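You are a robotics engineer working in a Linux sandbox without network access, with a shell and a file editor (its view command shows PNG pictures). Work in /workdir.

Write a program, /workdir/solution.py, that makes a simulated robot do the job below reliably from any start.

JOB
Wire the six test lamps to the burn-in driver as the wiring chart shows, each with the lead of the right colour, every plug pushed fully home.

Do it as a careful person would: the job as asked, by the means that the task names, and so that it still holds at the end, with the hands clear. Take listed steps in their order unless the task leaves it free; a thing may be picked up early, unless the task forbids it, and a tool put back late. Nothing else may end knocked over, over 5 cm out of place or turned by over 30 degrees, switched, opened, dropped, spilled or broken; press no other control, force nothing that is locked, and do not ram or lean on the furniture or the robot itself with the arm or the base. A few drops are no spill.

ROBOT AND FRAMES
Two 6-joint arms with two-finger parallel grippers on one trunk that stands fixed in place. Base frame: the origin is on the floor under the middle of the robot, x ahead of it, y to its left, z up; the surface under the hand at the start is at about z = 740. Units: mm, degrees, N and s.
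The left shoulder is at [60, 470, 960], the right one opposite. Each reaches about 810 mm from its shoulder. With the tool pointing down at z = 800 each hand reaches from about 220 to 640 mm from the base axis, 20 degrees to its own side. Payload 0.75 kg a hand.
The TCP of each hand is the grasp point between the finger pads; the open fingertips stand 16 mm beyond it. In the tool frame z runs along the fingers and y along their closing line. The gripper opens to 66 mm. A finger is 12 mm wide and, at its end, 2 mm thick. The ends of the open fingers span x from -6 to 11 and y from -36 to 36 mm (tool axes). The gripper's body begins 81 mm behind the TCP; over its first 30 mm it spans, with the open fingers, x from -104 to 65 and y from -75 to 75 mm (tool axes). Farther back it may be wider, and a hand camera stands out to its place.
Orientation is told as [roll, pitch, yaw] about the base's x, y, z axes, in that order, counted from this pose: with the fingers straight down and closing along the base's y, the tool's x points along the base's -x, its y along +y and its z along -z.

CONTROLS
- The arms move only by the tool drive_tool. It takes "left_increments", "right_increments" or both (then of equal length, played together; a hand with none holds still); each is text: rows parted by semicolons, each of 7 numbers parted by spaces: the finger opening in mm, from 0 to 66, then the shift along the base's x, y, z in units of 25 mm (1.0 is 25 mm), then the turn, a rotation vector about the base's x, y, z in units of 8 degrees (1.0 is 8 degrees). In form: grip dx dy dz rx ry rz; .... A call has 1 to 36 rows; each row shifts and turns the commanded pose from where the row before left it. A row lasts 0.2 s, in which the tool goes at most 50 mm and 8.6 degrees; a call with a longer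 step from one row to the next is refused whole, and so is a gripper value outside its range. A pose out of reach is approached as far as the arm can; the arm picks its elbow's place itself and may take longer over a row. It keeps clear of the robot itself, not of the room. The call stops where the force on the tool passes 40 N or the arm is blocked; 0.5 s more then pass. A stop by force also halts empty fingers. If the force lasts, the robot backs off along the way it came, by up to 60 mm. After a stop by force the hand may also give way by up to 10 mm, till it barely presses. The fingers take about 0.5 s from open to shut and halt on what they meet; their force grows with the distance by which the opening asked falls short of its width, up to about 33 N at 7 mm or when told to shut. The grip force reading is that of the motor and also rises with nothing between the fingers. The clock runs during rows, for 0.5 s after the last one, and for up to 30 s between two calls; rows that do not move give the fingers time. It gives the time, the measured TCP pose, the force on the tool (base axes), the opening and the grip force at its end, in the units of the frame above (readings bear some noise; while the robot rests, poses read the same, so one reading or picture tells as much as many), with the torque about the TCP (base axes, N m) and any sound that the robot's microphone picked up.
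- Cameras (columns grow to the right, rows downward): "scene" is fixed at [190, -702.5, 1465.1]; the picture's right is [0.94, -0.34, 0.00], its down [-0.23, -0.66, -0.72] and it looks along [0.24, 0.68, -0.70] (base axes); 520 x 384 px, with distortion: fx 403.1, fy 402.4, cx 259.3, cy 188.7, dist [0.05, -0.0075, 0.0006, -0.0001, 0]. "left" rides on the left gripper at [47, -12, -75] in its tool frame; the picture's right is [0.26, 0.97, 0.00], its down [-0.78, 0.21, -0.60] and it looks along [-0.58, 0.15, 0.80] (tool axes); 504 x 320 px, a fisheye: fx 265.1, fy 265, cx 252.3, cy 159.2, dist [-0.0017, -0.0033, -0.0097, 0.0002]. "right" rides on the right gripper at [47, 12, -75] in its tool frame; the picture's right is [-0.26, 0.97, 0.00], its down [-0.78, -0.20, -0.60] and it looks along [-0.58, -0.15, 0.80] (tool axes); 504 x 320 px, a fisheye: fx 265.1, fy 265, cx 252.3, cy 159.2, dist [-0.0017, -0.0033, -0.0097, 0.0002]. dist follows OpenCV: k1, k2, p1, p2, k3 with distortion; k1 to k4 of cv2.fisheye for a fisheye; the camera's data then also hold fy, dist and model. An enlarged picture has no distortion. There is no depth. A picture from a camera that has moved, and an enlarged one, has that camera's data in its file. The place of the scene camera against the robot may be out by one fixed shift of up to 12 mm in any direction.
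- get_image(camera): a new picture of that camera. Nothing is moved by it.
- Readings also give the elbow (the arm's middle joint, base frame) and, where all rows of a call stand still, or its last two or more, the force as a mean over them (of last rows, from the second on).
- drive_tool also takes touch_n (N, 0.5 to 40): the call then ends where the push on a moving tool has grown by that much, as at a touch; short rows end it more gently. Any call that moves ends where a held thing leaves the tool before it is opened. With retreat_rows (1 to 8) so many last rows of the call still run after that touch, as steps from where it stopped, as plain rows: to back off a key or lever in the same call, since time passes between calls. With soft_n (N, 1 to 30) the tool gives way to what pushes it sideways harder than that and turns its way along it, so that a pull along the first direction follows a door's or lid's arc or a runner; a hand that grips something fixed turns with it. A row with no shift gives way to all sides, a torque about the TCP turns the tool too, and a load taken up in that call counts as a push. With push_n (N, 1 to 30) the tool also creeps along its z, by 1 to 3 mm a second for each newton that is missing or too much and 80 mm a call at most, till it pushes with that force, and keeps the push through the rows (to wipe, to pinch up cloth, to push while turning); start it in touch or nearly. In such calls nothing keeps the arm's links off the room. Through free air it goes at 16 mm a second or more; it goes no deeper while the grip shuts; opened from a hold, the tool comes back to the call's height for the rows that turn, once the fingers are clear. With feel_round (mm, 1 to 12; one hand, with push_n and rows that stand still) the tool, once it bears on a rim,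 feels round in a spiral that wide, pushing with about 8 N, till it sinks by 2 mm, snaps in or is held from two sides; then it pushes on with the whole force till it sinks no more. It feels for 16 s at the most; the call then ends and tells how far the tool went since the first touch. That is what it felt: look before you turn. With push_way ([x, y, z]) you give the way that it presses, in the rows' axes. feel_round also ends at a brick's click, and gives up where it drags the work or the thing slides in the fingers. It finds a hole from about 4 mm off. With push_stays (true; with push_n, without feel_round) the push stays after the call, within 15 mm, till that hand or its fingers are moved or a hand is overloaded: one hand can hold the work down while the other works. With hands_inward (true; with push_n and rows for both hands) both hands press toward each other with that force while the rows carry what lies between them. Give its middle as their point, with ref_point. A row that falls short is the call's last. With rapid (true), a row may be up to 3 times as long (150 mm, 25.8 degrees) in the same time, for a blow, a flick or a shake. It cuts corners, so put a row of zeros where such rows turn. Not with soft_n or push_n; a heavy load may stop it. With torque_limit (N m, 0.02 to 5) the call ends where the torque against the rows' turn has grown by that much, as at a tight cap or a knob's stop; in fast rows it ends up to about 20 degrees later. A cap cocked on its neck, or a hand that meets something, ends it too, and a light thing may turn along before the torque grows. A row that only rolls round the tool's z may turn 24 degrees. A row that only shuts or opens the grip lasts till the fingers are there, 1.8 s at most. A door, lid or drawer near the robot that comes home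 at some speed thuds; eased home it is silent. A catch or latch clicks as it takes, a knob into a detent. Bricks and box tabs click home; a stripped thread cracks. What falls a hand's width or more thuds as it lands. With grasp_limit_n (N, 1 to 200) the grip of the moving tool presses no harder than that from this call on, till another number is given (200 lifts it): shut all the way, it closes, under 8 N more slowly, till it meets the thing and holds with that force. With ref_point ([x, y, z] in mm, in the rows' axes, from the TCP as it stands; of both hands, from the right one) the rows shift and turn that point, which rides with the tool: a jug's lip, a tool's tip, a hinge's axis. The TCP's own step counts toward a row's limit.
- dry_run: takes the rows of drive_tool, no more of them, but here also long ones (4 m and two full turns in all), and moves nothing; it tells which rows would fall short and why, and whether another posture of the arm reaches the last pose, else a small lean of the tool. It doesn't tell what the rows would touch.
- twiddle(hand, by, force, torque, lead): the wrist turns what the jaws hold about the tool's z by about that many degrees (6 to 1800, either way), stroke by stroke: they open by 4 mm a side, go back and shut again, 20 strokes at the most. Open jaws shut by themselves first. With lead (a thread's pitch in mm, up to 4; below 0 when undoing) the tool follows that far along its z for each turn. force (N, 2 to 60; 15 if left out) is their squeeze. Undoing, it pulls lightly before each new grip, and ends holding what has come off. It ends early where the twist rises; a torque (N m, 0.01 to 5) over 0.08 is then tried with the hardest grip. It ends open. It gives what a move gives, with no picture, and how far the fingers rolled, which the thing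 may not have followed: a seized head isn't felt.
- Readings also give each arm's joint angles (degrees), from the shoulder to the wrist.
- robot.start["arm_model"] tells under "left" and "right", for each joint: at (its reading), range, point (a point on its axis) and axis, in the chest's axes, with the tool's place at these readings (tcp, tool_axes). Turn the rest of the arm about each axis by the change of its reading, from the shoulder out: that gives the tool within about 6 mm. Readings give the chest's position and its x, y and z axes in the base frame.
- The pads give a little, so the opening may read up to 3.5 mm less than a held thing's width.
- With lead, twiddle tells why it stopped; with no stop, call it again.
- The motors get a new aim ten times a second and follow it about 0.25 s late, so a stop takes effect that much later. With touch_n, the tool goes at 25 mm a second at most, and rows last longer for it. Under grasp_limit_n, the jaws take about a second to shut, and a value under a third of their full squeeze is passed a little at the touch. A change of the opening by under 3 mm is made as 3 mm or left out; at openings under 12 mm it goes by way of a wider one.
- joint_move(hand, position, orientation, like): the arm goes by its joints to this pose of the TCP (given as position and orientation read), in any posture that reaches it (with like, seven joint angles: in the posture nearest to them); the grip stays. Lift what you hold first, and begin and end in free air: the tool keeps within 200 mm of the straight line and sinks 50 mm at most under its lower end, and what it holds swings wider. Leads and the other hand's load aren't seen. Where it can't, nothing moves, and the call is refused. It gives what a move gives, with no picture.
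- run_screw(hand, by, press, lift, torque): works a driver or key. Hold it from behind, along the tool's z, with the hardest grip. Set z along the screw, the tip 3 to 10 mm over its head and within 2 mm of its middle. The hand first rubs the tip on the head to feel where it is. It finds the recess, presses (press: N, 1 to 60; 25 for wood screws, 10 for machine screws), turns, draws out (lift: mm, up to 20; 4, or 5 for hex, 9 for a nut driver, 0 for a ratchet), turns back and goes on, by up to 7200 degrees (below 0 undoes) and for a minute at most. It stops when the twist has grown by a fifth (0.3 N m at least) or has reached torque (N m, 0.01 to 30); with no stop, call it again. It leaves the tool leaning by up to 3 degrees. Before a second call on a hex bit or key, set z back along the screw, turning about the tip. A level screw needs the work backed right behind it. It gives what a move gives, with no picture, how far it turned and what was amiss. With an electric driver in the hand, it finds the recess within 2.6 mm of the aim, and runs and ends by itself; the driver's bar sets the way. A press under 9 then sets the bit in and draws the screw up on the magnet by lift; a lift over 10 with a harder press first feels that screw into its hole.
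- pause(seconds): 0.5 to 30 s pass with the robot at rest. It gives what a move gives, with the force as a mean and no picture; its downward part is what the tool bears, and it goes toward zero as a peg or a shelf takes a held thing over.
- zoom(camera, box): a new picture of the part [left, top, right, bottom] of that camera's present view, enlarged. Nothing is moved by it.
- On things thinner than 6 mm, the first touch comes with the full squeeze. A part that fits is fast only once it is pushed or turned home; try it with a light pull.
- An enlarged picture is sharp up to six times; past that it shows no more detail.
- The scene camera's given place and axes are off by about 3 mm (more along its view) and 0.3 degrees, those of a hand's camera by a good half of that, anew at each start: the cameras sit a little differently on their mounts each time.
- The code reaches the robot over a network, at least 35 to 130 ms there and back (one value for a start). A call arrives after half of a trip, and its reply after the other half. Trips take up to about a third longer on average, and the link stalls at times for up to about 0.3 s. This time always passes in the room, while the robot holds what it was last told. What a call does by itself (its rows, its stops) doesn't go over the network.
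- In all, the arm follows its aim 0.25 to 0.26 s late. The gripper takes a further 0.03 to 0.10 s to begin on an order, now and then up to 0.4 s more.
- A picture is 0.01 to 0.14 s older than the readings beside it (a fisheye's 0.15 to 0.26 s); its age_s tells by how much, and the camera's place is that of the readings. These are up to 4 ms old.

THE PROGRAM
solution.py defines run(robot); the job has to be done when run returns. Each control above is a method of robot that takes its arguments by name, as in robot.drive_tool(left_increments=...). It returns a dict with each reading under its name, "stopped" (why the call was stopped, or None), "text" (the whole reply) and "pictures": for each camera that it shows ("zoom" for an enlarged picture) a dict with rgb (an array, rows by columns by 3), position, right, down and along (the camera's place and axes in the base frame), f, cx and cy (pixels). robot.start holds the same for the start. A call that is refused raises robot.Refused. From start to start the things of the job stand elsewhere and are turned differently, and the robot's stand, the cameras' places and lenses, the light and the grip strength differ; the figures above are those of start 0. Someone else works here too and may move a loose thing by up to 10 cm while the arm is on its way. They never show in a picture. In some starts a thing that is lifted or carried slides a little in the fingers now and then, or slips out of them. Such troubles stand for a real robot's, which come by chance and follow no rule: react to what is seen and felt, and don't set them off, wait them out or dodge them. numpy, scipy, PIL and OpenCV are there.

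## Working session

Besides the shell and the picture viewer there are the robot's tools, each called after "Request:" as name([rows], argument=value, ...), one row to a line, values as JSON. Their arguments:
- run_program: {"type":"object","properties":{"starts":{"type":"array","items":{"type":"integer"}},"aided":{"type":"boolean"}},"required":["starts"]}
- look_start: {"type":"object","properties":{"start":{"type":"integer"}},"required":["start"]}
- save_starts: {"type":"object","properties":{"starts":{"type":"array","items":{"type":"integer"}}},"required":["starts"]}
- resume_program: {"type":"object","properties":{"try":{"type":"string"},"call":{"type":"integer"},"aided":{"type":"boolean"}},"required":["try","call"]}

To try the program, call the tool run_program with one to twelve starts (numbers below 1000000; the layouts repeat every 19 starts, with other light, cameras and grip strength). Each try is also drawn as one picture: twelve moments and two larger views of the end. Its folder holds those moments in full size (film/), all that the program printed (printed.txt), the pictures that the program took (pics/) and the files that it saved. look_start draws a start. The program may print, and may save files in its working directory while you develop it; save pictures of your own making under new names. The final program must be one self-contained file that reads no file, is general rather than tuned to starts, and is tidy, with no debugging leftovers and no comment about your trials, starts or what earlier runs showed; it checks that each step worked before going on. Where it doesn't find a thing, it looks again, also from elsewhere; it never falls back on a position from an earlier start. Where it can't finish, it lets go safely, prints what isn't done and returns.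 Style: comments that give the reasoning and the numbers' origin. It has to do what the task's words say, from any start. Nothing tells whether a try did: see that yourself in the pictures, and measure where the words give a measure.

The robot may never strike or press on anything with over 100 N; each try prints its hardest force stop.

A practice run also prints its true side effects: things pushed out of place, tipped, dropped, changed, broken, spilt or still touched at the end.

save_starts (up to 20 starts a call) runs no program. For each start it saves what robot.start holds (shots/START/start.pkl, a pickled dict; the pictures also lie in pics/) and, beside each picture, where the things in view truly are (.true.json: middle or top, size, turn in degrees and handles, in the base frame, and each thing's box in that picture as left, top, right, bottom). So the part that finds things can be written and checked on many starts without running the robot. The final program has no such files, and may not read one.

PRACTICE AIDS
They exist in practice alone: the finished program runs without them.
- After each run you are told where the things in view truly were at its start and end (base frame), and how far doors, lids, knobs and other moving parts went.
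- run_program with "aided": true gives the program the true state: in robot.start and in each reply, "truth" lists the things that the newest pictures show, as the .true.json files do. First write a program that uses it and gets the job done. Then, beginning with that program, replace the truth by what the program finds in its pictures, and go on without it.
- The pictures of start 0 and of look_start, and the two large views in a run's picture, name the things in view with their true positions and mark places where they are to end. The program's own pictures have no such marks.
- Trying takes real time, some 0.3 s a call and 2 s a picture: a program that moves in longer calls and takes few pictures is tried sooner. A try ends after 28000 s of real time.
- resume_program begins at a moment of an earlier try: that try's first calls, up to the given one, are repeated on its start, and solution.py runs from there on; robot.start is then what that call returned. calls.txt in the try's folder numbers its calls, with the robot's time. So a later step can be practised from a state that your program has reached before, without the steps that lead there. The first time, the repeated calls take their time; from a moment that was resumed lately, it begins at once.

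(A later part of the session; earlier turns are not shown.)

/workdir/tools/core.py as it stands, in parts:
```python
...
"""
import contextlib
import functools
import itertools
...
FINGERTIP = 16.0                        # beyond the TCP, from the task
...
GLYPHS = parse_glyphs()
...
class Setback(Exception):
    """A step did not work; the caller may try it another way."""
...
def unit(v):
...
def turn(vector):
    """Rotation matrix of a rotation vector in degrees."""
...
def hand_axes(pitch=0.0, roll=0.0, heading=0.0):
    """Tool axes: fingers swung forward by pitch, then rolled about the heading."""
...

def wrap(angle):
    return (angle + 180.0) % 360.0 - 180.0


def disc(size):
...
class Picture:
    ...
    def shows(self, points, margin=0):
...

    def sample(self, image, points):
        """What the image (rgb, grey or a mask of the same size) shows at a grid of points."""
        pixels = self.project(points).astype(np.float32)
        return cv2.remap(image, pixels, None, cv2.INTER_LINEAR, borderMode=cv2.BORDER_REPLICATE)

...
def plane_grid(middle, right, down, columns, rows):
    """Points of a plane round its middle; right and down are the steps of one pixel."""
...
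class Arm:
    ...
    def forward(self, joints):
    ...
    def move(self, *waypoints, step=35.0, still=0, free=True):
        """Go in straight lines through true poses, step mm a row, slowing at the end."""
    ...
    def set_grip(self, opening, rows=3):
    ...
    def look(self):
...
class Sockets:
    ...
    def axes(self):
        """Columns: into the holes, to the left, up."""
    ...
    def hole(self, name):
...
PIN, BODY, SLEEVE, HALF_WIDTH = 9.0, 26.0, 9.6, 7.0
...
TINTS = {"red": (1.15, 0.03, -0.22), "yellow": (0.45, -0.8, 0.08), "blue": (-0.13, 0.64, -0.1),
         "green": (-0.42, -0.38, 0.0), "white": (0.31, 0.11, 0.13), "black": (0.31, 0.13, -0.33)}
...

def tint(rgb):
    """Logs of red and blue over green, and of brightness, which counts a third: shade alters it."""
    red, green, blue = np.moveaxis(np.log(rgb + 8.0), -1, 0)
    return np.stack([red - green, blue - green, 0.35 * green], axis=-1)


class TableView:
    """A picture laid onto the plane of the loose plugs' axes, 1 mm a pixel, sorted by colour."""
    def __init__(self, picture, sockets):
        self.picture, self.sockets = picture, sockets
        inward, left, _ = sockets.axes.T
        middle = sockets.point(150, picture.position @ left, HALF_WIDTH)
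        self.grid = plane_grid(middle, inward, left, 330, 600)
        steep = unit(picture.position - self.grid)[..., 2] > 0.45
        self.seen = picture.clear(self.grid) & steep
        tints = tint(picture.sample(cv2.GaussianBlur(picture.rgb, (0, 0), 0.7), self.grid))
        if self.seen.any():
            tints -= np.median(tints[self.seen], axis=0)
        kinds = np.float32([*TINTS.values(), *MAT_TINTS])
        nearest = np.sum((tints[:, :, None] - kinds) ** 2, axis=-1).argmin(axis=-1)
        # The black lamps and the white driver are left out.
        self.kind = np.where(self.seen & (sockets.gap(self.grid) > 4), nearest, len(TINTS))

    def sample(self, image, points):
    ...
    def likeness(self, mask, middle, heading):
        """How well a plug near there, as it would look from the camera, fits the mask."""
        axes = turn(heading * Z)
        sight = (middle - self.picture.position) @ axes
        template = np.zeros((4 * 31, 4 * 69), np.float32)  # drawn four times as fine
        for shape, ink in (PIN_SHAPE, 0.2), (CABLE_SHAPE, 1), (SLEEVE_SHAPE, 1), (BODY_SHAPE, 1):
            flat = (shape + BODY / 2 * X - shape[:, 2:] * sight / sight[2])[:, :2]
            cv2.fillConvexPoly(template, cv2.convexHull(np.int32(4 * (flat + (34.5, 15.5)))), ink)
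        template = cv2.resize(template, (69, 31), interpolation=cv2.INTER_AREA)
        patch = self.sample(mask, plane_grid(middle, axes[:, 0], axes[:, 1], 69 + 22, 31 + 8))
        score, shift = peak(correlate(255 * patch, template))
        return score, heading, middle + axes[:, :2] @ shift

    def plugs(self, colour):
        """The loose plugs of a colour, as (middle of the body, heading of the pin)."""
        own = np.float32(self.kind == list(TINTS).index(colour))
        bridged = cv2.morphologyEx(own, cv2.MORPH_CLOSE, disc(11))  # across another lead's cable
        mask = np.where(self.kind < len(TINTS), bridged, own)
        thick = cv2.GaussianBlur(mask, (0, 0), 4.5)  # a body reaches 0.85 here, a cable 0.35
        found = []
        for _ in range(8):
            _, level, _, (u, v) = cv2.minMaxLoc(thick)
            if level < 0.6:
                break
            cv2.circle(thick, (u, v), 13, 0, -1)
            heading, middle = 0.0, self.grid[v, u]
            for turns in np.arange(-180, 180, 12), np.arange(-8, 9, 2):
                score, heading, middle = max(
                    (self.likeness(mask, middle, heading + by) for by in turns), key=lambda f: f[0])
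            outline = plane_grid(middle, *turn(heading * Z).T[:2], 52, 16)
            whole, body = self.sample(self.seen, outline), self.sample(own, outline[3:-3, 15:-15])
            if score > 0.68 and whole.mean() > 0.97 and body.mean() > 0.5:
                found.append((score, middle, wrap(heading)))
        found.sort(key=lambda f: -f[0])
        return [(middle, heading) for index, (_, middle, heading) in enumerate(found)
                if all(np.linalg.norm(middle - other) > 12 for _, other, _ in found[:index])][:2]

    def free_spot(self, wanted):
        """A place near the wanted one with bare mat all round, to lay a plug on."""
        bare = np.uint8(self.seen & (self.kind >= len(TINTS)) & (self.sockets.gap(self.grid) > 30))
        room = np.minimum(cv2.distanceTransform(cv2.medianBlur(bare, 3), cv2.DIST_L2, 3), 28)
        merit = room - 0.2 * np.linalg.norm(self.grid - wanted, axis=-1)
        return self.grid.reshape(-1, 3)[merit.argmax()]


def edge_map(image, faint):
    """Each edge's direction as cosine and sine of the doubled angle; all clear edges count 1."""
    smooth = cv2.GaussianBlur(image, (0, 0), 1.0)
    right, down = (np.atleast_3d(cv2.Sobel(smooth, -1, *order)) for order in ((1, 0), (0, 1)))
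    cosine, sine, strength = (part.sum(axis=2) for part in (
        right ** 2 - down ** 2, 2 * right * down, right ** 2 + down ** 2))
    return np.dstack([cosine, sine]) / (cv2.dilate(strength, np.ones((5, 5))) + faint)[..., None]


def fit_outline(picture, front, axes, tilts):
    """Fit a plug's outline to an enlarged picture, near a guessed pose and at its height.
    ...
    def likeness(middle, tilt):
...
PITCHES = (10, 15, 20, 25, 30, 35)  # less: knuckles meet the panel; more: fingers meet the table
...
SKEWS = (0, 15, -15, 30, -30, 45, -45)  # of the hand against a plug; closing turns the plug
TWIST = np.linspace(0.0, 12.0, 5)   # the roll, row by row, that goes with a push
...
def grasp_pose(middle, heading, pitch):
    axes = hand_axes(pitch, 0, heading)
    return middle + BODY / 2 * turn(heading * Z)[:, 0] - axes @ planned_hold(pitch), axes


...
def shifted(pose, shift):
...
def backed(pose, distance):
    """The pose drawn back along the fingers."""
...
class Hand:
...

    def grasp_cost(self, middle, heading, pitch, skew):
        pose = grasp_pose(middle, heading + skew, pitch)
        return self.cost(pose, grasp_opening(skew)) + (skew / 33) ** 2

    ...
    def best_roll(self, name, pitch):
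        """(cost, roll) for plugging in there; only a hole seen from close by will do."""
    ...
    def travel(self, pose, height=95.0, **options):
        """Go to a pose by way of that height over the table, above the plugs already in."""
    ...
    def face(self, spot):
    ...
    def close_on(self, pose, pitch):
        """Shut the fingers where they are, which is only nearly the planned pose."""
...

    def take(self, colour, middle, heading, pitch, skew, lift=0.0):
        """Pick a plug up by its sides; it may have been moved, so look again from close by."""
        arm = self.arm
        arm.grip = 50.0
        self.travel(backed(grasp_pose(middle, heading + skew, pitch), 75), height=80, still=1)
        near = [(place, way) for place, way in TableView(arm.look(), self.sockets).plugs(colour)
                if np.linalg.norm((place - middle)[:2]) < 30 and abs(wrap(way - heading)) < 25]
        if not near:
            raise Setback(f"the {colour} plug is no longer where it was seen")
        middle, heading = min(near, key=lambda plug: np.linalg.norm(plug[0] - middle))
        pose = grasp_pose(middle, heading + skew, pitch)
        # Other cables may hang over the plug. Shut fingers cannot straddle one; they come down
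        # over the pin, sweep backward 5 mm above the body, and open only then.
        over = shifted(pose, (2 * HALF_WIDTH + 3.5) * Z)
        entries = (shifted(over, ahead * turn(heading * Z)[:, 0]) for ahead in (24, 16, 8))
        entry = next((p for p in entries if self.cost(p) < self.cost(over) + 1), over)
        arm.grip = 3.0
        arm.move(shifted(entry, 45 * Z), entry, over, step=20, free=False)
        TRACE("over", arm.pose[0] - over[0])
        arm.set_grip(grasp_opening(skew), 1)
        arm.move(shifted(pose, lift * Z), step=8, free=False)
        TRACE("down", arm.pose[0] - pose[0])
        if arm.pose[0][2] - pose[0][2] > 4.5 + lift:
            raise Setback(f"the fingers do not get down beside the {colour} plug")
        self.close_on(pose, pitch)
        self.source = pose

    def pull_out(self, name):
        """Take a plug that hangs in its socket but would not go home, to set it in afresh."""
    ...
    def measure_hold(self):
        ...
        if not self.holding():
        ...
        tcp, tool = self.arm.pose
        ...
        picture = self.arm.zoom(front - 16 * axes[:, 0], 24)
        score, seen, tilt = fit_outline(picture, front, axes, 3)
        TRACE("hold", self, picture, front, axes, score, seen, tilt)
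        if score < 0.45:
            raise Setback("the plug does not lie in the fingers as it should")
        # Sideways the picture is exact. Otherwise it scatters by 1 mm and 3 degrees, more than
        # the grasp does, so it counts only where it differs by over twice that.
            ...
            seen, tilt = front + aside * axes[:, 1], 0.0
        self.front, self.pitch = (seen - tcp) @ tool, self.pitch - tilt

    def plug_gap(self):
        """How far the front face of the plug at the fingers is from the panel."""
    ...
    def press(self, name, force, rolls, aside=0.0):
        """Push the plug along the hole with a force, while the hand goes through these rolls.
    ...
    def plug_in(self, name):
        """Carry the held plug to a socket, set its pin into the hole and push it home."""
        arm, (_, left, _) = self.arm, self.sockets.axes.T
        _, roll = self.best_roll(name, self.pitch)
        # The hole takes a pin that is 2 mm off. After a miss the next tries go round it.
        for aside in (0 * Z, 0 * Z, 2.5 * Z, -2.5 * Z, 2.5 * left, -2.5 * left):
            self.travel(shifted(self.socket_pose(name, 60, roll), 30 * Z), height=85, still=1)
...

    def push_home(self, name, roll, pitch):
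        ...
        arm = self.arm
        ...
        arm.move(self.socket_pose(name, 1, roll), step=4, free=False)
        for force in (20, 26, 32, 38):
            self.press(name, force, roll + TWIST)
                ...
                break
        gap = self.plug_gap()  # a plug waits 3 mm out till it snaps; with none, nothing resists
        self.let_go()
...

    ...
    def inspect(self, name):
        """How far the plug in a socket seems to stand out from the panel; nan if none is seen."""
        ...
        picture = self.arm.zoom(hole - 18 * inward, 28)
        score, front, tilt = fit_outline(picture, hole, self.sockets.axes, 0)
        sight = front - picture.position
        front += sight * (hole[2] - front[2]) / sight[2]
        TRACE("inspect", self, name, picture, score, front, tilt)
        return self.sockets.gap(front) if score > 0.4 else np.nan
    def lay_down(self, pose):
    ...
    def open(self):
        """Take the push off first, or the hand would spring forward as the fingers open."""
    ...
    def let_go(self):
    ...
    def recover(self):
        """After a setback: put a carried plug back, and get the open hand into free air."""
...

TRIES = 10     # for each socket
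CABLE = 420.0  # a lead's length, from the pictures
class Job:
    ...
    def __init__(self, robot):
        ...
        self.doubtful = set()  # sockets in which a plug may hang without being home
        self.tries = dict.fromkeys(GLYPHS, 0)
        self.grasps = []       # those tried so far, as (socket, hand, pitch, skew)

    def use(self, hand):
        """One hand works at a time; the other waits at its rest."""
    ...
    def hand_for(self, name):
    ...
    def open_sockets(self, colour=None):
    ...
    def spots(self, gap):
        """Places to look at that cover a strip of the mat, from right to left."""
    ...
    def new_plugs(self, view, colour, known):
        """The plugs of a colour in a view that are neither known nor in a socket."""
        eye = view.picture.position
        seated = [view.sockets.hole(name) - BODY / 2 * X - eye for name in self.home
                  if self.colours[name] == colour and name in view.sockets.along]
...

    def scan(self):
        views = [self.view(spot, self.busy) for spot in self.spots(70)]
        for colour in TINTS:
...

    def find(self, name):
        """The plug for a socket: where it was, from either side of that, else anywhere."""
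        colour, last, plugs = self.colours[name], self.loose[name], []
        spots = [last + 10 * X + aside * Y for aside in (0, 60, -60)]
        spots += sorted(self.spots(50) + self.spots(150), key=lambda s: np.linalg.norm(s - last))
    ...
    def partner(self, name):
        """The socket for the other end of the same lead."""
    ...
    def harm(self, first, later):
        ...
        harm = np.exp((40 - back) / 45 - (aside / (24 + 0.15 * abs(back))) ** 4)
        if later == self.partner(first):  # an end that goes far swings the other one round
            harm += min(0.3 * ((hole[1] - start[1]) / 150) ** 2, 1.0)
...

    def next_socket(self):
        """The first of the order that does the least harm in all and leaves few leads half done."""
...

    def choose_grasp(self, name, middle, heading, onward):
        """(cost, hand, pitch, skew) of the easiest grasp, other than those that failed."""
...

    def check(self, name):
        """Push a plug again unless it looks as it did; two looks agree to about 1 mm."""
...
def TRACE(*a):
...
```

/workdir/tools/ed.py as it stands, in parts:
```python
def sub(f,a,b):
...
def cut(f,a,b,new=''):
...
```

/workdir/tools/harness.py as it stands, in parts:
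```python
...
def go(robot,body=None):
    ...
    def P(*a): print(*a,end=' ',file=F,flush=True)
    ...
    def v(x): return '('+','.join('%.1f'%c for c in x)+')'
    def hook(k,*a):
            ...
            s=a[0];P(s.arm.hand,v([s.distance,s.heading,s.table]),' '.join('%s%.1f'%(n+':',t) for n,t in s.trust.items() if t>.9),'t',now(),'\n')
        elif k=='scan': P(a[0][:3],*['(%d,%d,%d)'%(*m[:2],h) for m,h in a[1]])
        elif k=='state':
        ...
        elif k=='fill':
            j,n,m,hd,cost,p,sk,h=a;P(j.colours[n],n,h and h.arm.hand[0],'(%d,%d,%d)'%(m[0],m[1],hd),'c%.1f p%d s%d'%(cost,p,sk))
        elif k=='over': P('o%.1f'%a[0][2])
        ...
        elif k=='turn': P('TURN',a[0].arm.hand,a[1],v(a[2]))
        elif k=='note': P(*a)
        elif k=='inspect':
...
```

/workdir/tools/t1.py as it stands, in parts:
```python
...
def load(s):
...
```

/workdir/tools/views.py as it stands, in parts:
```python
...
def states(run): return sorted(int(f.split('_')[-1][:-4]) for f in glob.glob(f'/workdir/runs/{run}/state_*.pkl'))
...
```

View /workdir/tmp/m.png

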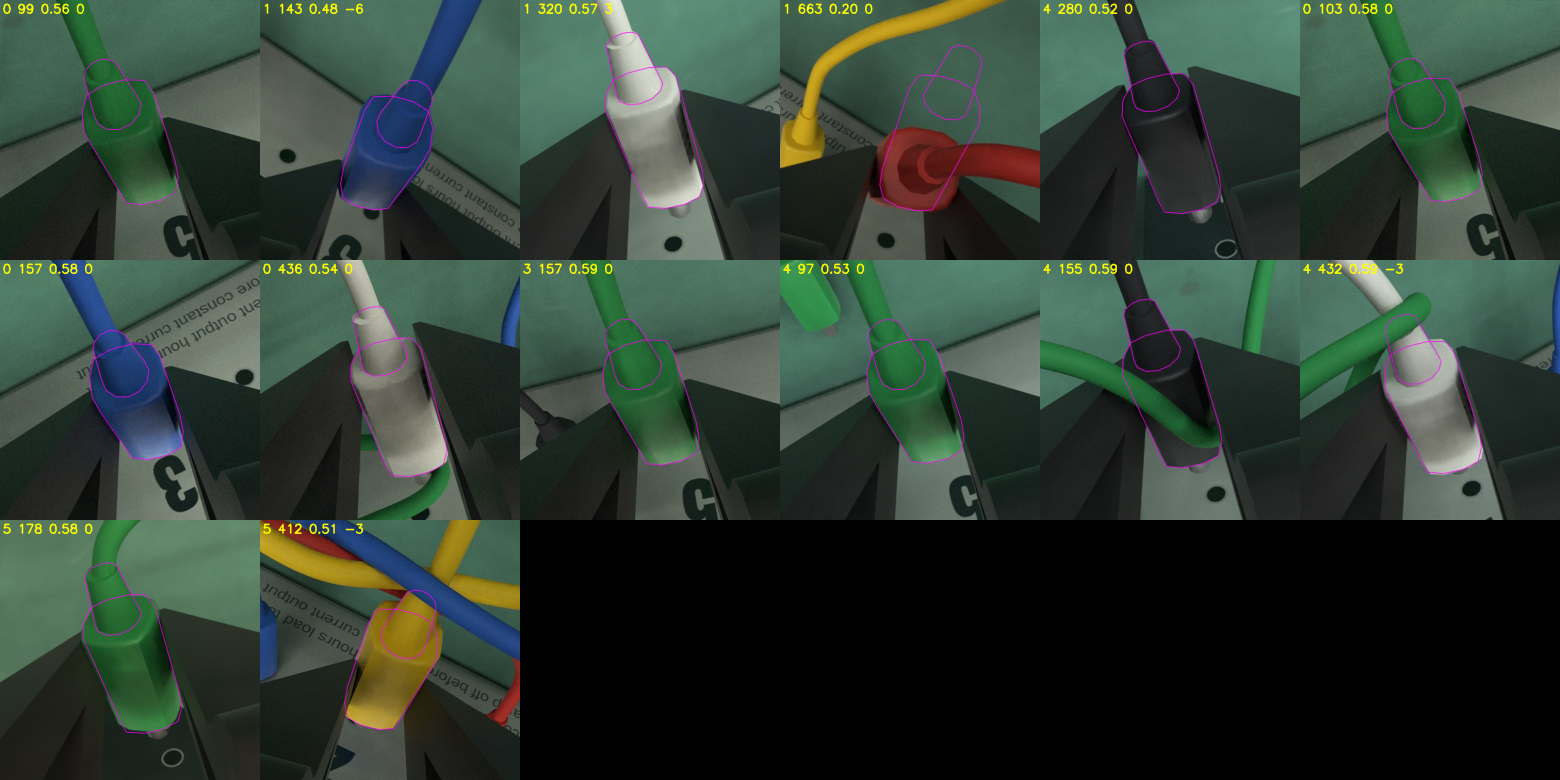

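```bash
cd /workdir && python3 - <<'E'
import sys; sys.path.insert(0,'tools')
from ed import *
sub('p1_base.py',"import contextlib\n","import collections\nimport contextlib\n")
f='p4_plug.py'
sub(f,"\n\ndef tint(rgb):","""

# A loose plug: its body's middle, the pin's heading, and mm² of other things close round it.
Plug = collections.namedtuple("Plug", "colour middle heading clutter")


def tint(rgb):""")
sub(f,"shadow\n\n\n# A loose","shadow\n\n# A loose")
sub(f,"""    def sample(self, image, points):
        pixels = np.float32((points - self.grid[0, 0]) @ self.sockets.axes[:, :2])
""",'''    def sample(self, image, middle, heading, length, width):
        """A patch of a map, with its rows along a heading."""
        points = plane_grid(middle, *turn(heading * Z).T[:2], length, width)
        pixels = np.float32((points - self.grid[0, 0]) @ self.sockets.axes[:, :2])
''')
sub(f,"""        self.kind = np.where(self.seen & (sockets.gap(self.grid) > 4), nearest, len(TINTS))
""","""        on_mat = self.seen & (sockets.gap(self.grid) > 4)
        self.maps = {c: np.float32(on_mat & (nearest == index)) for index, c in enumerate(TINTS)}
        self.things = sum(self.maps.values())
""")
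sub(f,"self.sample(mask, plane_grid(middle, axes[:, 0], axes[:, 1], 69 + 22, 31 + 8))","self.sample(mask, middle, heading, 69 + 22, 31 + 8)")
cut(f,"    def plugs(self, colour):",None,'''    def plugs(self, colour):
        """The plugs of a colour that are wholly in view."""
        own = self.maps[colour]
        mask = self.things * cv2.morphologyEx(own, cv2.MORPH_CLOSE, disc(11))  # under a cable too
        thick = cv2.GaussianBlur(mask, (0, 0), 4.5)  # a body reaches 0.85 here, a cable 0.35
        found = []
        for _ in range(8):
            _, level, _, (u, v) = cv2.minMaxLoc(thick)
            if level < 0.6:
                break
            cv2.circle(thick, (u, v), 13, 0, -1)
            heading, middle = 0.0, self.grid[v, u]
            for turns in np.arange(-180, 180, 12), np.arange(-8, 9, 2):
                score, heading, middle = max(
                    (self.likeness(mask, middle, heading + by) for by in turns), key=lambda f: f[0])
            if (score > 0.68 and self.sample(self.seen, middle, heading, 52, 16).mean() > 0.97
                    and self.sample(own, middle, heading, 22, 10).mean() > 0.5):
                found.append((score, middle, wrap(heading)))
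        found.sort(key=lambda f: -f[0])
        return [Plug(colour, middle, heading, self.clutter(colour, middle, heading))
                for index, (_, middle, heading) in enumerate(found)
                if all(np.linalg.norm(middle - other) > 12 for _, other, _ in found[:index])]

    def clutter(self, colour, middle, heading):
        """What lies beside a plug, where the fingers go, and what of other colours lies on it."""
        beside = self.sample(self.things, middle + 6 * direction(heading), heading, 56, 38)
        on_top = self.sample(self.things - self.maps[colour], middle, heading, 20, 8)
        return beside[:8].sum() + beside[-8:].sum() + on_top.sum()

    def cable(self, plug):
        """Follow a plug's cable in steps of 4 mm, also under others: (place, heading) of each."""
        line = cv2.GaussianBlur(0.7 * self.maps[plug.colour] + 0.3 * self.things, (0, 0), 1.5)
        place, heading, path = plug.middle - BODY / 2 * direction(plug.heading), plug.heading, []
        for _ in range(36):
            score, heading = max(
                (self.sample(line, place - 7 * direction(way), way, 12, 1).mean()
                 - ((way - heading) / 70) ** 2, way) for way in heading + np.arange(-35, 36, 5))
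            if score < 0.25:
                break
            place = place - 4 * direction(heading)
            path.append((place, heading))
        return path

    def room(self, plug=None, path=()):
        """A map of the distance to the nearest thing, leaving out a plug and its cable."""
        bare = np.uint8(self.things == 0)
        ignored = [(place, 6) for place, _ in path]
        if plug:
            ignored += [(plug.middle + k * direction(plug.heading), 12) for k in (-8, 0, 8, 16)]
        for place, radius in ignored:
            pixel = (place - self.grid[0, 0]) @ self.sockets.axes[:, :2]
            cv2.circle(bare, np.int32(np.round(pixel)), radius, 1, -1)
        return cv2.distanceTransform(cv2.medianBlur(bare, 3), cv2.DIST_L2, 3)

    def free_spot(self, wanted):
        """A place near the wanted one with bare mat all round, to lay a plug on."""
        room = np.minimum(self.room(), 28) * (self.seen & (self.sockets.gap(self.grid) > 60))
        merit = room - 0.2 * np.linalg.norm(self.grid - wanted, axis=-1)
        return self.grid.reshape(-1, 3)[merit.argmax()]


''')
sub('p1_base.py',"def wrap(angle):",'''def direction(heading):
    return np.array([np.cos(np.radians(heading)), np.sin(np.radians(heading)), 0.0])


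def wrap(angle):''')
f='p6_hand.py'
sub(f,"middle + BODY / 2 * turn(heading * Z)[:, 0] -","middle + BODY / 2 * direction(heading) -")
cut(f,"    def take(self, colour","        # Other cables may hang",'''    def find_again(self, view, plug):
        """The same plug in a new view; someone may have moved it since."""
        near = [new for new in view.plugs(plug.colour) if abs(wrap(new.heading - plug.heading)) < 25
                and np.linalg.norm((new.middle - plug.middle)[:2]) < 30]
        if not near:
            raise Setback(f"the {plug.colour} plug is no longer where it was seen")
        return min(near, key=lambda new: np.linalg.norm(new.middle - plug.middle))

    def crowding(self, place, filled):
        """Above 1, fingers at this place would meet the panel, or a plug in a socket above it.

        At the sockets' height the open fingers are 35 mm wide to each side.
        """
        gap, along = self.sockets.gap(place), place @ self.sockets.axes[:, 1]
        apart = [np.hypot(max(gap - 45, 0), along - self.sockets.along.get(name, np.inf))
                 for name in filled]
        return (38 / max(min(apart + [gap + 12]), 10)) ** 3

    def plan_draw(self, view, plug, filled, toward):
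        """The best pose to pinch a plug's cable, and the pull that brings the plug into the open."""
        path = view.cable(plug)
        room = view.room(plug, path)

        def lack(place, wanted):
            return max(1 - view.sample(room, place, 0, 1, 1).item() / wanted, 0)

        plans = []
        for place, heading in path[6::2]:
            tips = np.r_[place[:2], self.sockets.table - 1.0]  # they must touch to get under it
            leans = [(hand_axes(pitch, 0, wrap(2 * (heading + skew)) / 2), (pitch + abs(skew)) / 60)
                     for pitch in (0, 12, 24) for skew in (0, 20, -20)]
            poses = [((tips - axes @ (5, 0, FINGERTIP), axes), odd) for axes, odd in leans]
            pinching, pose = min(((self.cost(pose) + odd, pose) for pose, odd in poses),
                                 key=lambda option: option[0])
            length = np.linalg.norm(plug.middle - place)
            pinching += 8 * lack(place, 17) + self.crowding(place, filled) + length / 150
            for swing, distance in itertools.product((0, 20, -20, 40, -40), range(35, 130, 15)):
                pull = -distance * direction(swing)
                end = place + pull + length * unit(plug.middle - place - pull)  # it trails behind
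                crossing = np.mean(view.sample(room, place + pull / 2, swing, distance, 1) < 5)
                plans.append((pinching + crossing * distance / 20 + 4 * lack(end, 36)
                              + self.crowding(end, filled) + distance / 300
                              + max(self.sockets.gap(end) - 170, 0) / 25
                              + abs(end[1] - toward) / 300, pose, pull))
        for cost, pose, pull in sorted(plans, key=lambda plan: plan[0]):
            if cost < 10 and self.cost(shifted(pose, pull)) < 4:
                TRACE("draw", view, plug, path, cost, pose, pull)
                return pose, pull
        raise Setback(f"the {plug.colour} cable offers no free stretch")

    def draw_clear(self, plug, filled, toward):
        """Draw a hemmed-in plug by its cable, low over the mat, out from under the others."""
        arm = self.arm
        self.face(plug.middle - 45 * X - 20 * direction(plug.heading))
        view = TableView(arm.look(), self.sockets)
        with contextlib.suppress(Setback):  # it may be hidden from here; its cable will do
            plug = self.find_again(view, plug)
        pose, pull = self.plan_draw(view, plug, filled, toward)
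        arm.grip = 18.0
        arm.move(shifted(pose, 70 * Z), shifted(pose, 12 * Z), free=False)
        arm.move(pose, step=6, free=False)
        arm.set_grip(2.0)  # on 4 mm that is some 9 N: a cable that is caught slips through
        TRACE("note", "pinch", round(arm.pose[0][2] - pose[0][2], 1), arm.opening)
        arm.move(shifted(pose, 7 * Z), shifted(pose, 7 * Z + pull), step=12, free=False)
        self.let_go()

    def take(self, plug, pitch, skew):
        """Pick a plug up by its sides, after another look from close by."""
        arm = self.arm
        arm.grip = 50.0
        self.travel(backed(grasp_pose(plug.middle, plug.heading + skew, pitch), 75), 80, still=1)
        _, middle, heading, _ = self.find_again(TableView(arm.look(), self.sockets), plug)
        pose = grasp_pose(middle, heading + skew, pitch)
''')
sub(f,"ahead * turn(heading * Z)[:, 0]) for ahead in (24, 16, 8))","ahead * direction(heading)) for ahead in (18, 9))")
sub(f,"arm.move(shifted(pose, lift * Z), step=8, free=False)","arm.move(pose, step=8, free=False)")
sub(f,"> 4.5 + lift:","> 4.5:")
sub(f,"""    def grasp_cost(self, middle, heading, pitch, skew):
        pose = grasp_pose(middle, heading + skew, pitch)""","""    def grasp_cost(self, plug, pitch, skew):
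        pose = grasp_pose(plug.middle, plug.heading + skew, pitch)""")
sub(f,"fit_outline(picture, front, axes, 3)","fit_outline(picture, front, axes, (0, 6, -6, 11, -11, 16, -16))")
cut(f,"        # Sideways the picture is exact","        self.front, self.pitch = (seen")
sub(f,"score < 0.45","score < 0.4")
cut(f,"        score, front, tilt = fit_outline(picture, hole","        TRACE(\"inspect\"","        score, front, _ = fit_outline(picture, hole, self.sockets.axes, (0,))\n")
sub(f,'picture, score, front, tilt)','picture, score, front, 0)')
cut(f,"        for force in (20, 26, 32, 38):","        gap = self.plug_gap()  # a plug waits","""        for force in (20, 26, 32, 38, 38):
            last = arm.snapped  # it snaps 2 mm before its stop, so one more stroke follows
            self.press(name, force, roll + TWIST)
            self.press(name, 0, roll + TWIST[::-1])
            if last or self.plug_gap() < -6:
                break
""")
sub(f,"""        self.close_on(pose, pitch)
        self.source = pose

    def pull_out""","""        self.close_on(pose, pitch)
        self.source = pose

    def pull_out""")
f='p7_job.py'
sub(f,"TRIES = 10 ","TRIES = 14 ")
sub(f,"""        self.tries = dict.fromkeys(GLYPHS, 0)
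        self.grasps = []       # those tried so far, as (socket, hand, pitch, skew)
""","""        self.tries = dict.fromkeys(GLYPHS, 0)
        self.history = {name: [] for name in GLYPHS}  # "draw", or a grasp as (hand, pitch, skew)
""")
cut(f,"        seated = [view.sockets.hole(name)","    def scan(self):",'''        seated = [view.sockets.hole(name) - gap * X - eye for name in self.home for gap in (10, 25)
                  if self.colours[name] == colour and name in view.sockets.along]
        return [plug for plug in view.plugs(colour)
                if all(np.linalg.norm(np.cross(unit(plug.middle - eye), w)) > 12 for w in seated)
                and all(np.linalg.norm((plug.middle - other.middle)[:2]) > 25 for other in known)]

    def allot(self, colour, plugs):
        """{socket: plug}. Least squares keeps left and right, so the cable makes no loop."""
        names = self.open_sockets(colour)
        apart = np.subtract.outer([self.loose[n][1] for n in names], [p.middle[1] for p in plugs])
        pairs = {names[i]: plugs[k] for i, k in zip(*linear_sum_assignment(apart ** 2))}
        self.loose.update((name, plug.middle) for name, plug in pairs.items())
        return pairs

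''')
cut(f,"        views = [self.view(spot, self.busy)","    def find(self",'''        """Learn roughly where all plugs lie; one that hides is taken to be beside its twin."""
        views = [self.view(spot, self.busy) for spot in self.spots(100)]
        for colour in TINTS:
            plugs = []
            for view in views:
                plugs += self.new_plugs(view, colour, plugs)
            TRACE("scan", colour, plugs)
            if len(plugs) == 1:
                plugs.append(plugs[0]._replace(middle=plugs[0].middle + Y))
            self.allot(colour, plugs)

''')
sub(f,"[last + 10 * X + aside * Y for","[last + aside * Y for")
cut(f,"        if later == self.partner(first):","    def next_socket",'''        passes_over = (hole[1] - plug[1]) * (start[1] - plug[1]) < 0
        if later == self.partner(first):
            # An end that goes far swings the other one round; across it, it makes a loop.
            harm += abs(hole[1] - start[1]) / 1000 + 0.5 * passes_over
        elif passes_over:  # a slack cable drags over the others; a taut one must not be buried
            harm += 0.4 * (0.6 - abs(hole[1] - self.holes[self.partner(first)][1]) / CABLE)
        return harm + 0.25 * max(self.tries[first] - self.tries[later] - 5, 0)

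''')
cut(f,"    def choose_grasp","    def check(self",'''    def choose_grasp(self, name, plug, onward):
        """(cost, hand, pitch, skew) of the easiest grasp, other than those that failed."""
        options = []
        for hand, pitch in itertools.product(self.hands, PITCHES):
            then = hand.best_roll(name, pitch)[0] if onward else 0.0
            options += [(then + hand.grasp_cost(plug, pitch, skew)
                         + 0.5 * self.history[name].count((hand, pitch, skew)), hand, pitch, skew)
                        for skew in SKEWS if then < np.inf]
        return min(options, key=lambda option: option[0], default=(np.inf, None, 0, 0))

    def turn_round(self, name, plug):
        """Lay a plug that cannot go in as it lies nearer to its socket, with the pin forward."""
        cost, hand, pitch, skew = self.choose_grasp(name, plug, onward=False)
        self.history[name].append((hand, pitch, skew))
        if cost > 8:
            raise Setback(f"the {plug.colour} plug lies out of reach")
        way = self.holes[name] - plug.middle
        wanted = plug.middle + (way[0] - 110) * X + np.clip(way[1], -80, 80) * Y
        spot = self.view(wanted, hand).free_spot(wanted)
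        spot[2] = hand.sockets.table + HALF_WIDTH
        TRACE("turn", hand, pitch, spot)
        self.use(hand).take(plug, pitch, skew)
        hand.lay_down(grasp_pose(spot, 0.0, pitch))
        self.loose[name] = spot
        self.history[name].append("draw")

    def fetch(self, name):
        """Pick up the plug for a socket and give the hand, or just make the plug easier to take."""
        plug, history = self.find(name), self.history[name]
        cost, hand, pitch, skew = self.choose_grasp(name, plug, onward=True)
        crowding = self.busy.crowding(plug.middle, self.home)
        TRACE("fill", self, name, plug, cost, pitch, skew, hand, crowding)
        failed = history[-1:] not in ([], ["draw"])
        if (failed or plug.clutter > 25 or crowding > 1 or cost > 3) and history[-2:] != ["draw"] * 2:
            history.append("draw")
            self.busy.draw_clear(plug, self.home, self.holes[name][1])
            self.loose[name] = plug.middle - 50 * X
        elif cost > 5:
            self.turn_round(name, plug)
        else:
            history.append((hand, pitch, skew))
            self.use(hand).take(plug, pitch, skew)
            return hand
        return None

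    def fill(self, name):
        if name in self.doubtful:
            self.doubtful.remove(name)
            hand = self.use(self.hand_for(name))
            hand.pull_out(name)
        elif (hand := self.fetch(name)) is None:
            return
        try:
            hand.plug_in(name)
        except Setback:
            hand.recover()
            self.loose[name] = np.r_[hand.arm.pose[0][:2], self.loose[name][2]]
            if np.linalg.norm(self.loose[name] - self.holes[name]) < 110:
                self.doubtful.add(name)
            raise
        self.home[name] = np.nan
        self.home[name] = self.use(self.hand_for(name)).inspect(name)

''')
sub('p6_hand.py',"""        _, roll = self.best_roll(name, self.pitch)
        # The hole""","""        _, roll = self.best_roll(name, self.pitch)
        arm.snapped = False
        # The hole""")
f='/workdir/tools/harness.py'
sub(f,"for m,h in a[1]]","for _,m,h,_ in a[1]]")
sub(f,"j,n,m,hd,cost,p,sk,h=a;","j,n,(_,m,hd,cl),cost,p,sk,h,cr=a;")
sub(f,"'c%.1f p%d s%d'%(cost,p,sk))","'c%.1f p%d s%d cl%d cr%.1f'%(cost,p,sk,cl,cr))")
sub(f,"        elif k=='note'","""        elif k=='draw':
            V,pl,path,cost,pose,pull=a;P('DRAW n%d c%.1f'%(len(path),cost),v(pose[0][:2]),v(pull[:2]))
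            im=cv2.resize(np.uint8(V.picture.sample(V.picture.rgb,V.grid))[...,::-1]*V.picture.shows(V.grid)[...,None],None,fx=2,fy=2);px=lambda p:np.int32(2*(p-V.grid[0,0])@V.sockets.axes[:,:2])
            for p,_ in path: cv2.circle(im,px(p),1,(255,0,255),-1)
            cv2.circle(im,px(pl.middle),4,(255,0,255),1);cv2.arrowedLine(im,px(pose[0]),px(pose[0]+pull),(255,255,0),1);r=np.clip(px(pl.middle)[1],200,1000)
            cv2.imwrite('draw_%03d.jpg'%len(R.log),im[r-200:r+200,60:])
        elif k=='note'""")
E
python3 tools/build.py; cat > tools/t8.py <<'E'
import sys; sys.path.insert(0,'/workdir/tools')
from core import *
from rec import *
from views import states
D=pickle.load(open('tmp/views.pkl','rb'));last=None
for run,i,col,name,m,p,h in D:
    V=TableView(p,h.sockets);P=[q for q in V.plugs(col) if np.linalg.norm(q.middle-m)<25]
    if run!=last: print('\n',run,end=': ');last=run
    if P:
        print(name,i,'cl%d'%P[0].clutter,'n%d'%len(V.cable(P[0])),end=' | ')
        if P[0].clutter>25 and i%5==0:
            t=time.time()
            try: print(h.plan_draw(V,P[0],[],0)[1],round(time.time()-t,1),end=' ')
            except Setback as e: print(e)
print()
for s in range(6):
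    run=f'024_start{s}';arms,j=pickle.load(open(f'runs/{run}/state_{states(run)[0]}.pkl','rb'));o=''
    while n:=j.next_socket(): o+=n;j.home[n]=0
    print(s,o)
E
python3 tools/t8.py
```

```text
 024_start0: 5 91 cl0 n16 | F 122 cl0 n15 | 3 149 cl0 n14 | A 179 cl0 n12 | 1 206 cl0 n18 | B 233 cl0 n27 | 6 261 cl4 n20 | D 292 cl172 n12 | C 320 cl101 n14 | [-32.89 -11.97  -0.  ] 0.1 2 351 cl0 n22 | 2 361 cl0 n17 | 2 371 cl0 n16 | E 399 cl0 n17 | 4 428 cl98 n36 | 4 473 cl1 n14 | 4 477 cl0 n14 | 4 481 cl0 n14 | 4 485 cl4 n14 | 4 492 cl0 n14 | 4 496 cl4 n14 | 4 500 cl4 n14 | 
 024_start1: 3 85 cl0 n13 | A 113 cl17 n23 | C 179 cl0 n20 | 5 207 cl0 n14 | 4 238 cl0 n15 | E 269 cl0 n18 | F 296 cl0 n14 | 1 324 cl48 n13 | 1 336 cl114 n13 | B 365 cl180 n13 | [-38.3   32.14  -0.  ] 0.0 6 393 cl0 n16 | D 424 cl0 n15 | 
 024_start2: 1 84 cl0 n27 | B 113 cl0 n15 | 5 141 cl0 n16 | F 172 cl0 n16 | 6 199 cl138 n14 | 6 207 cl136 n15 | D 238 cl0 n16 | C 266 cl0 n14 | 3 298 cl0 n15 | A 326 cl86 n19 | 2 374 cl0 n23 | 2 384 cl0 n15 | 2 394 cl0 n15 | 2 404 cl0 n15 | E 415 cl79 n15 | [-46.98  17.1   -0.  ] 0.1 4 444 cl89 n15 | 2 472 cl0 n15 | 2 482 cl0 n15 | 2 492 cl0 n15 | 2 502 cl0 n14 | 2 512 cl0 n15 | 2 522 cl0 n14 | 
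 024_start3: 6 91 cl0 n19 | D 118 cl0 n35 | 5 145 cl0 n13 | E 176 cl0 n14 | F 205 cl0 n25 | 4 232 cl4 n21 | 3 259 cl17 n3 | A 287 cl0 n36 | B 314 cl120 n17 | 1 347 cl102 n14 | C 411 cl0 n22 | 
 024_start4: 5 85 cl0 n16 | F 116 cl0 n16 | 6 143 cl108 n19 | D 174 cl45 n20 | B 202 cl0 n22 | 1 231 cl0 n26 | C 258 cl0 n16 | 2 289 cl75 n26 | 3 364 cl0 n11 | E 393 cl50 n14 | 
 024_start5: 3 85 cl0 n17 | A 113 cl0 n30 | F 170 cl0 n36 | 6 211 cl62 n14 | D 242 cl30 n14 | E 269 cl0 n14 | 4 298 cl67 n26 | 1 326 cl0 n9 | C 353 cl0 n14 | 2 384 cl169 n21 | 2 394 cl232 n18 | 2 404 cl170 n18 | B 477 cl162 n12 | B 485 cl132 n10 | the red cable offers no free stretch
2 495 cl193 n18 | [-72.77 -61.06  -0.  ] 0.1 B 506 cl90 n11 | 2 508 cl154 n13 | 2 519 cl167 n8 | 2 530 cl171 n8 | [-80.  -0.  -0.] 0.0 2 541 cl161 n32 | B 551 cl66 n35 | 
0 5F3A1B6D2CE4
1 3A2C1B54EF6D
2 1B5F2C3A6D4E
3 6D54EF3AB12C
4 B1F52CA3D64E
5 3A2CB14E5F6D
```

```bash
cd /workdir && df -h . | tail -1 && ls tools src 2>/dev/null; wc -l tools/*.py src/*.py 2>/dev/null; cat solution.py
```

```text
/dev/vda        252G  5.7G   76G   8% /
src:
p1_base.py
p2_arm.py
p3_rig.py
p4_plug.py
p5_outline.py
p6_hand.py
p7_job.py

tools:
__pycache__
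an1.py
an2.py
an3.py
an4.py
an5.py
an6.py
an7.py
an8.py
ba1.py
ba2.py
ba3.py
ba4.py
build.py
cam.py
col.py
core.py
dev.py
ed.py
harness.py
kin.py
mont.py
pic.py
plot.py
rec.py
sol_dev.py
sv.py
t1.py
t2.py
t3.py
t4.py
t5.py
t6.py
t7.py
t8.py
tk.py
tk2.py
tk3.py
views.py
    17 tools/an1.py
    16 tools/an2.py
     5 tools/an3.py
     4 tools/an4.py
     9 tools/an5.py
    32 tools/an6.py
    37 tools/an7.py
    24 tools/an8.py
    24 tools/ba1.py
    80 tools/ba2.py
    17 tools/ba3.py
    32 tools/ba4.py
     4 tools/build.py
    26 tools/cam.py
    15 tools/col.py
  1480 tools/core.py
   110 tools/dev.py
     6 tools/ed.py
    58 tools/harness.py
    32 tools/kin.py
    13 tools/mont.py
    13 tools/pic.py
    17 tools/plot.py
    27 tools/rec.py
     3 tools/sol_dev.py
    12 tools/sv.py
    38 tools/t1.py
     7 tools/t2.py
    19 tools/t3.py
    40 tools/t4.py
    17 tools/t5.py
    14 tools/t6.py
    22 tools/t7.py
    19 tools/t8.py
    25 tools/tk.py
    10 tools/tk2.py
    17 tools/tk3.py
    17 tools/views.py
   164 src/p1_base.py
   210 src/p2_arm.py
   276 src/p3_rig.py
   129 src/p4_plug.py
    44 src/p5_outline.py
   354 src/p6_hand.py
   261 src/p7_job.py
  3796 total
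import sys; sys.path.insert(0,'/workdir/tools')
from harness import go
def run(robot): go(robot)
```

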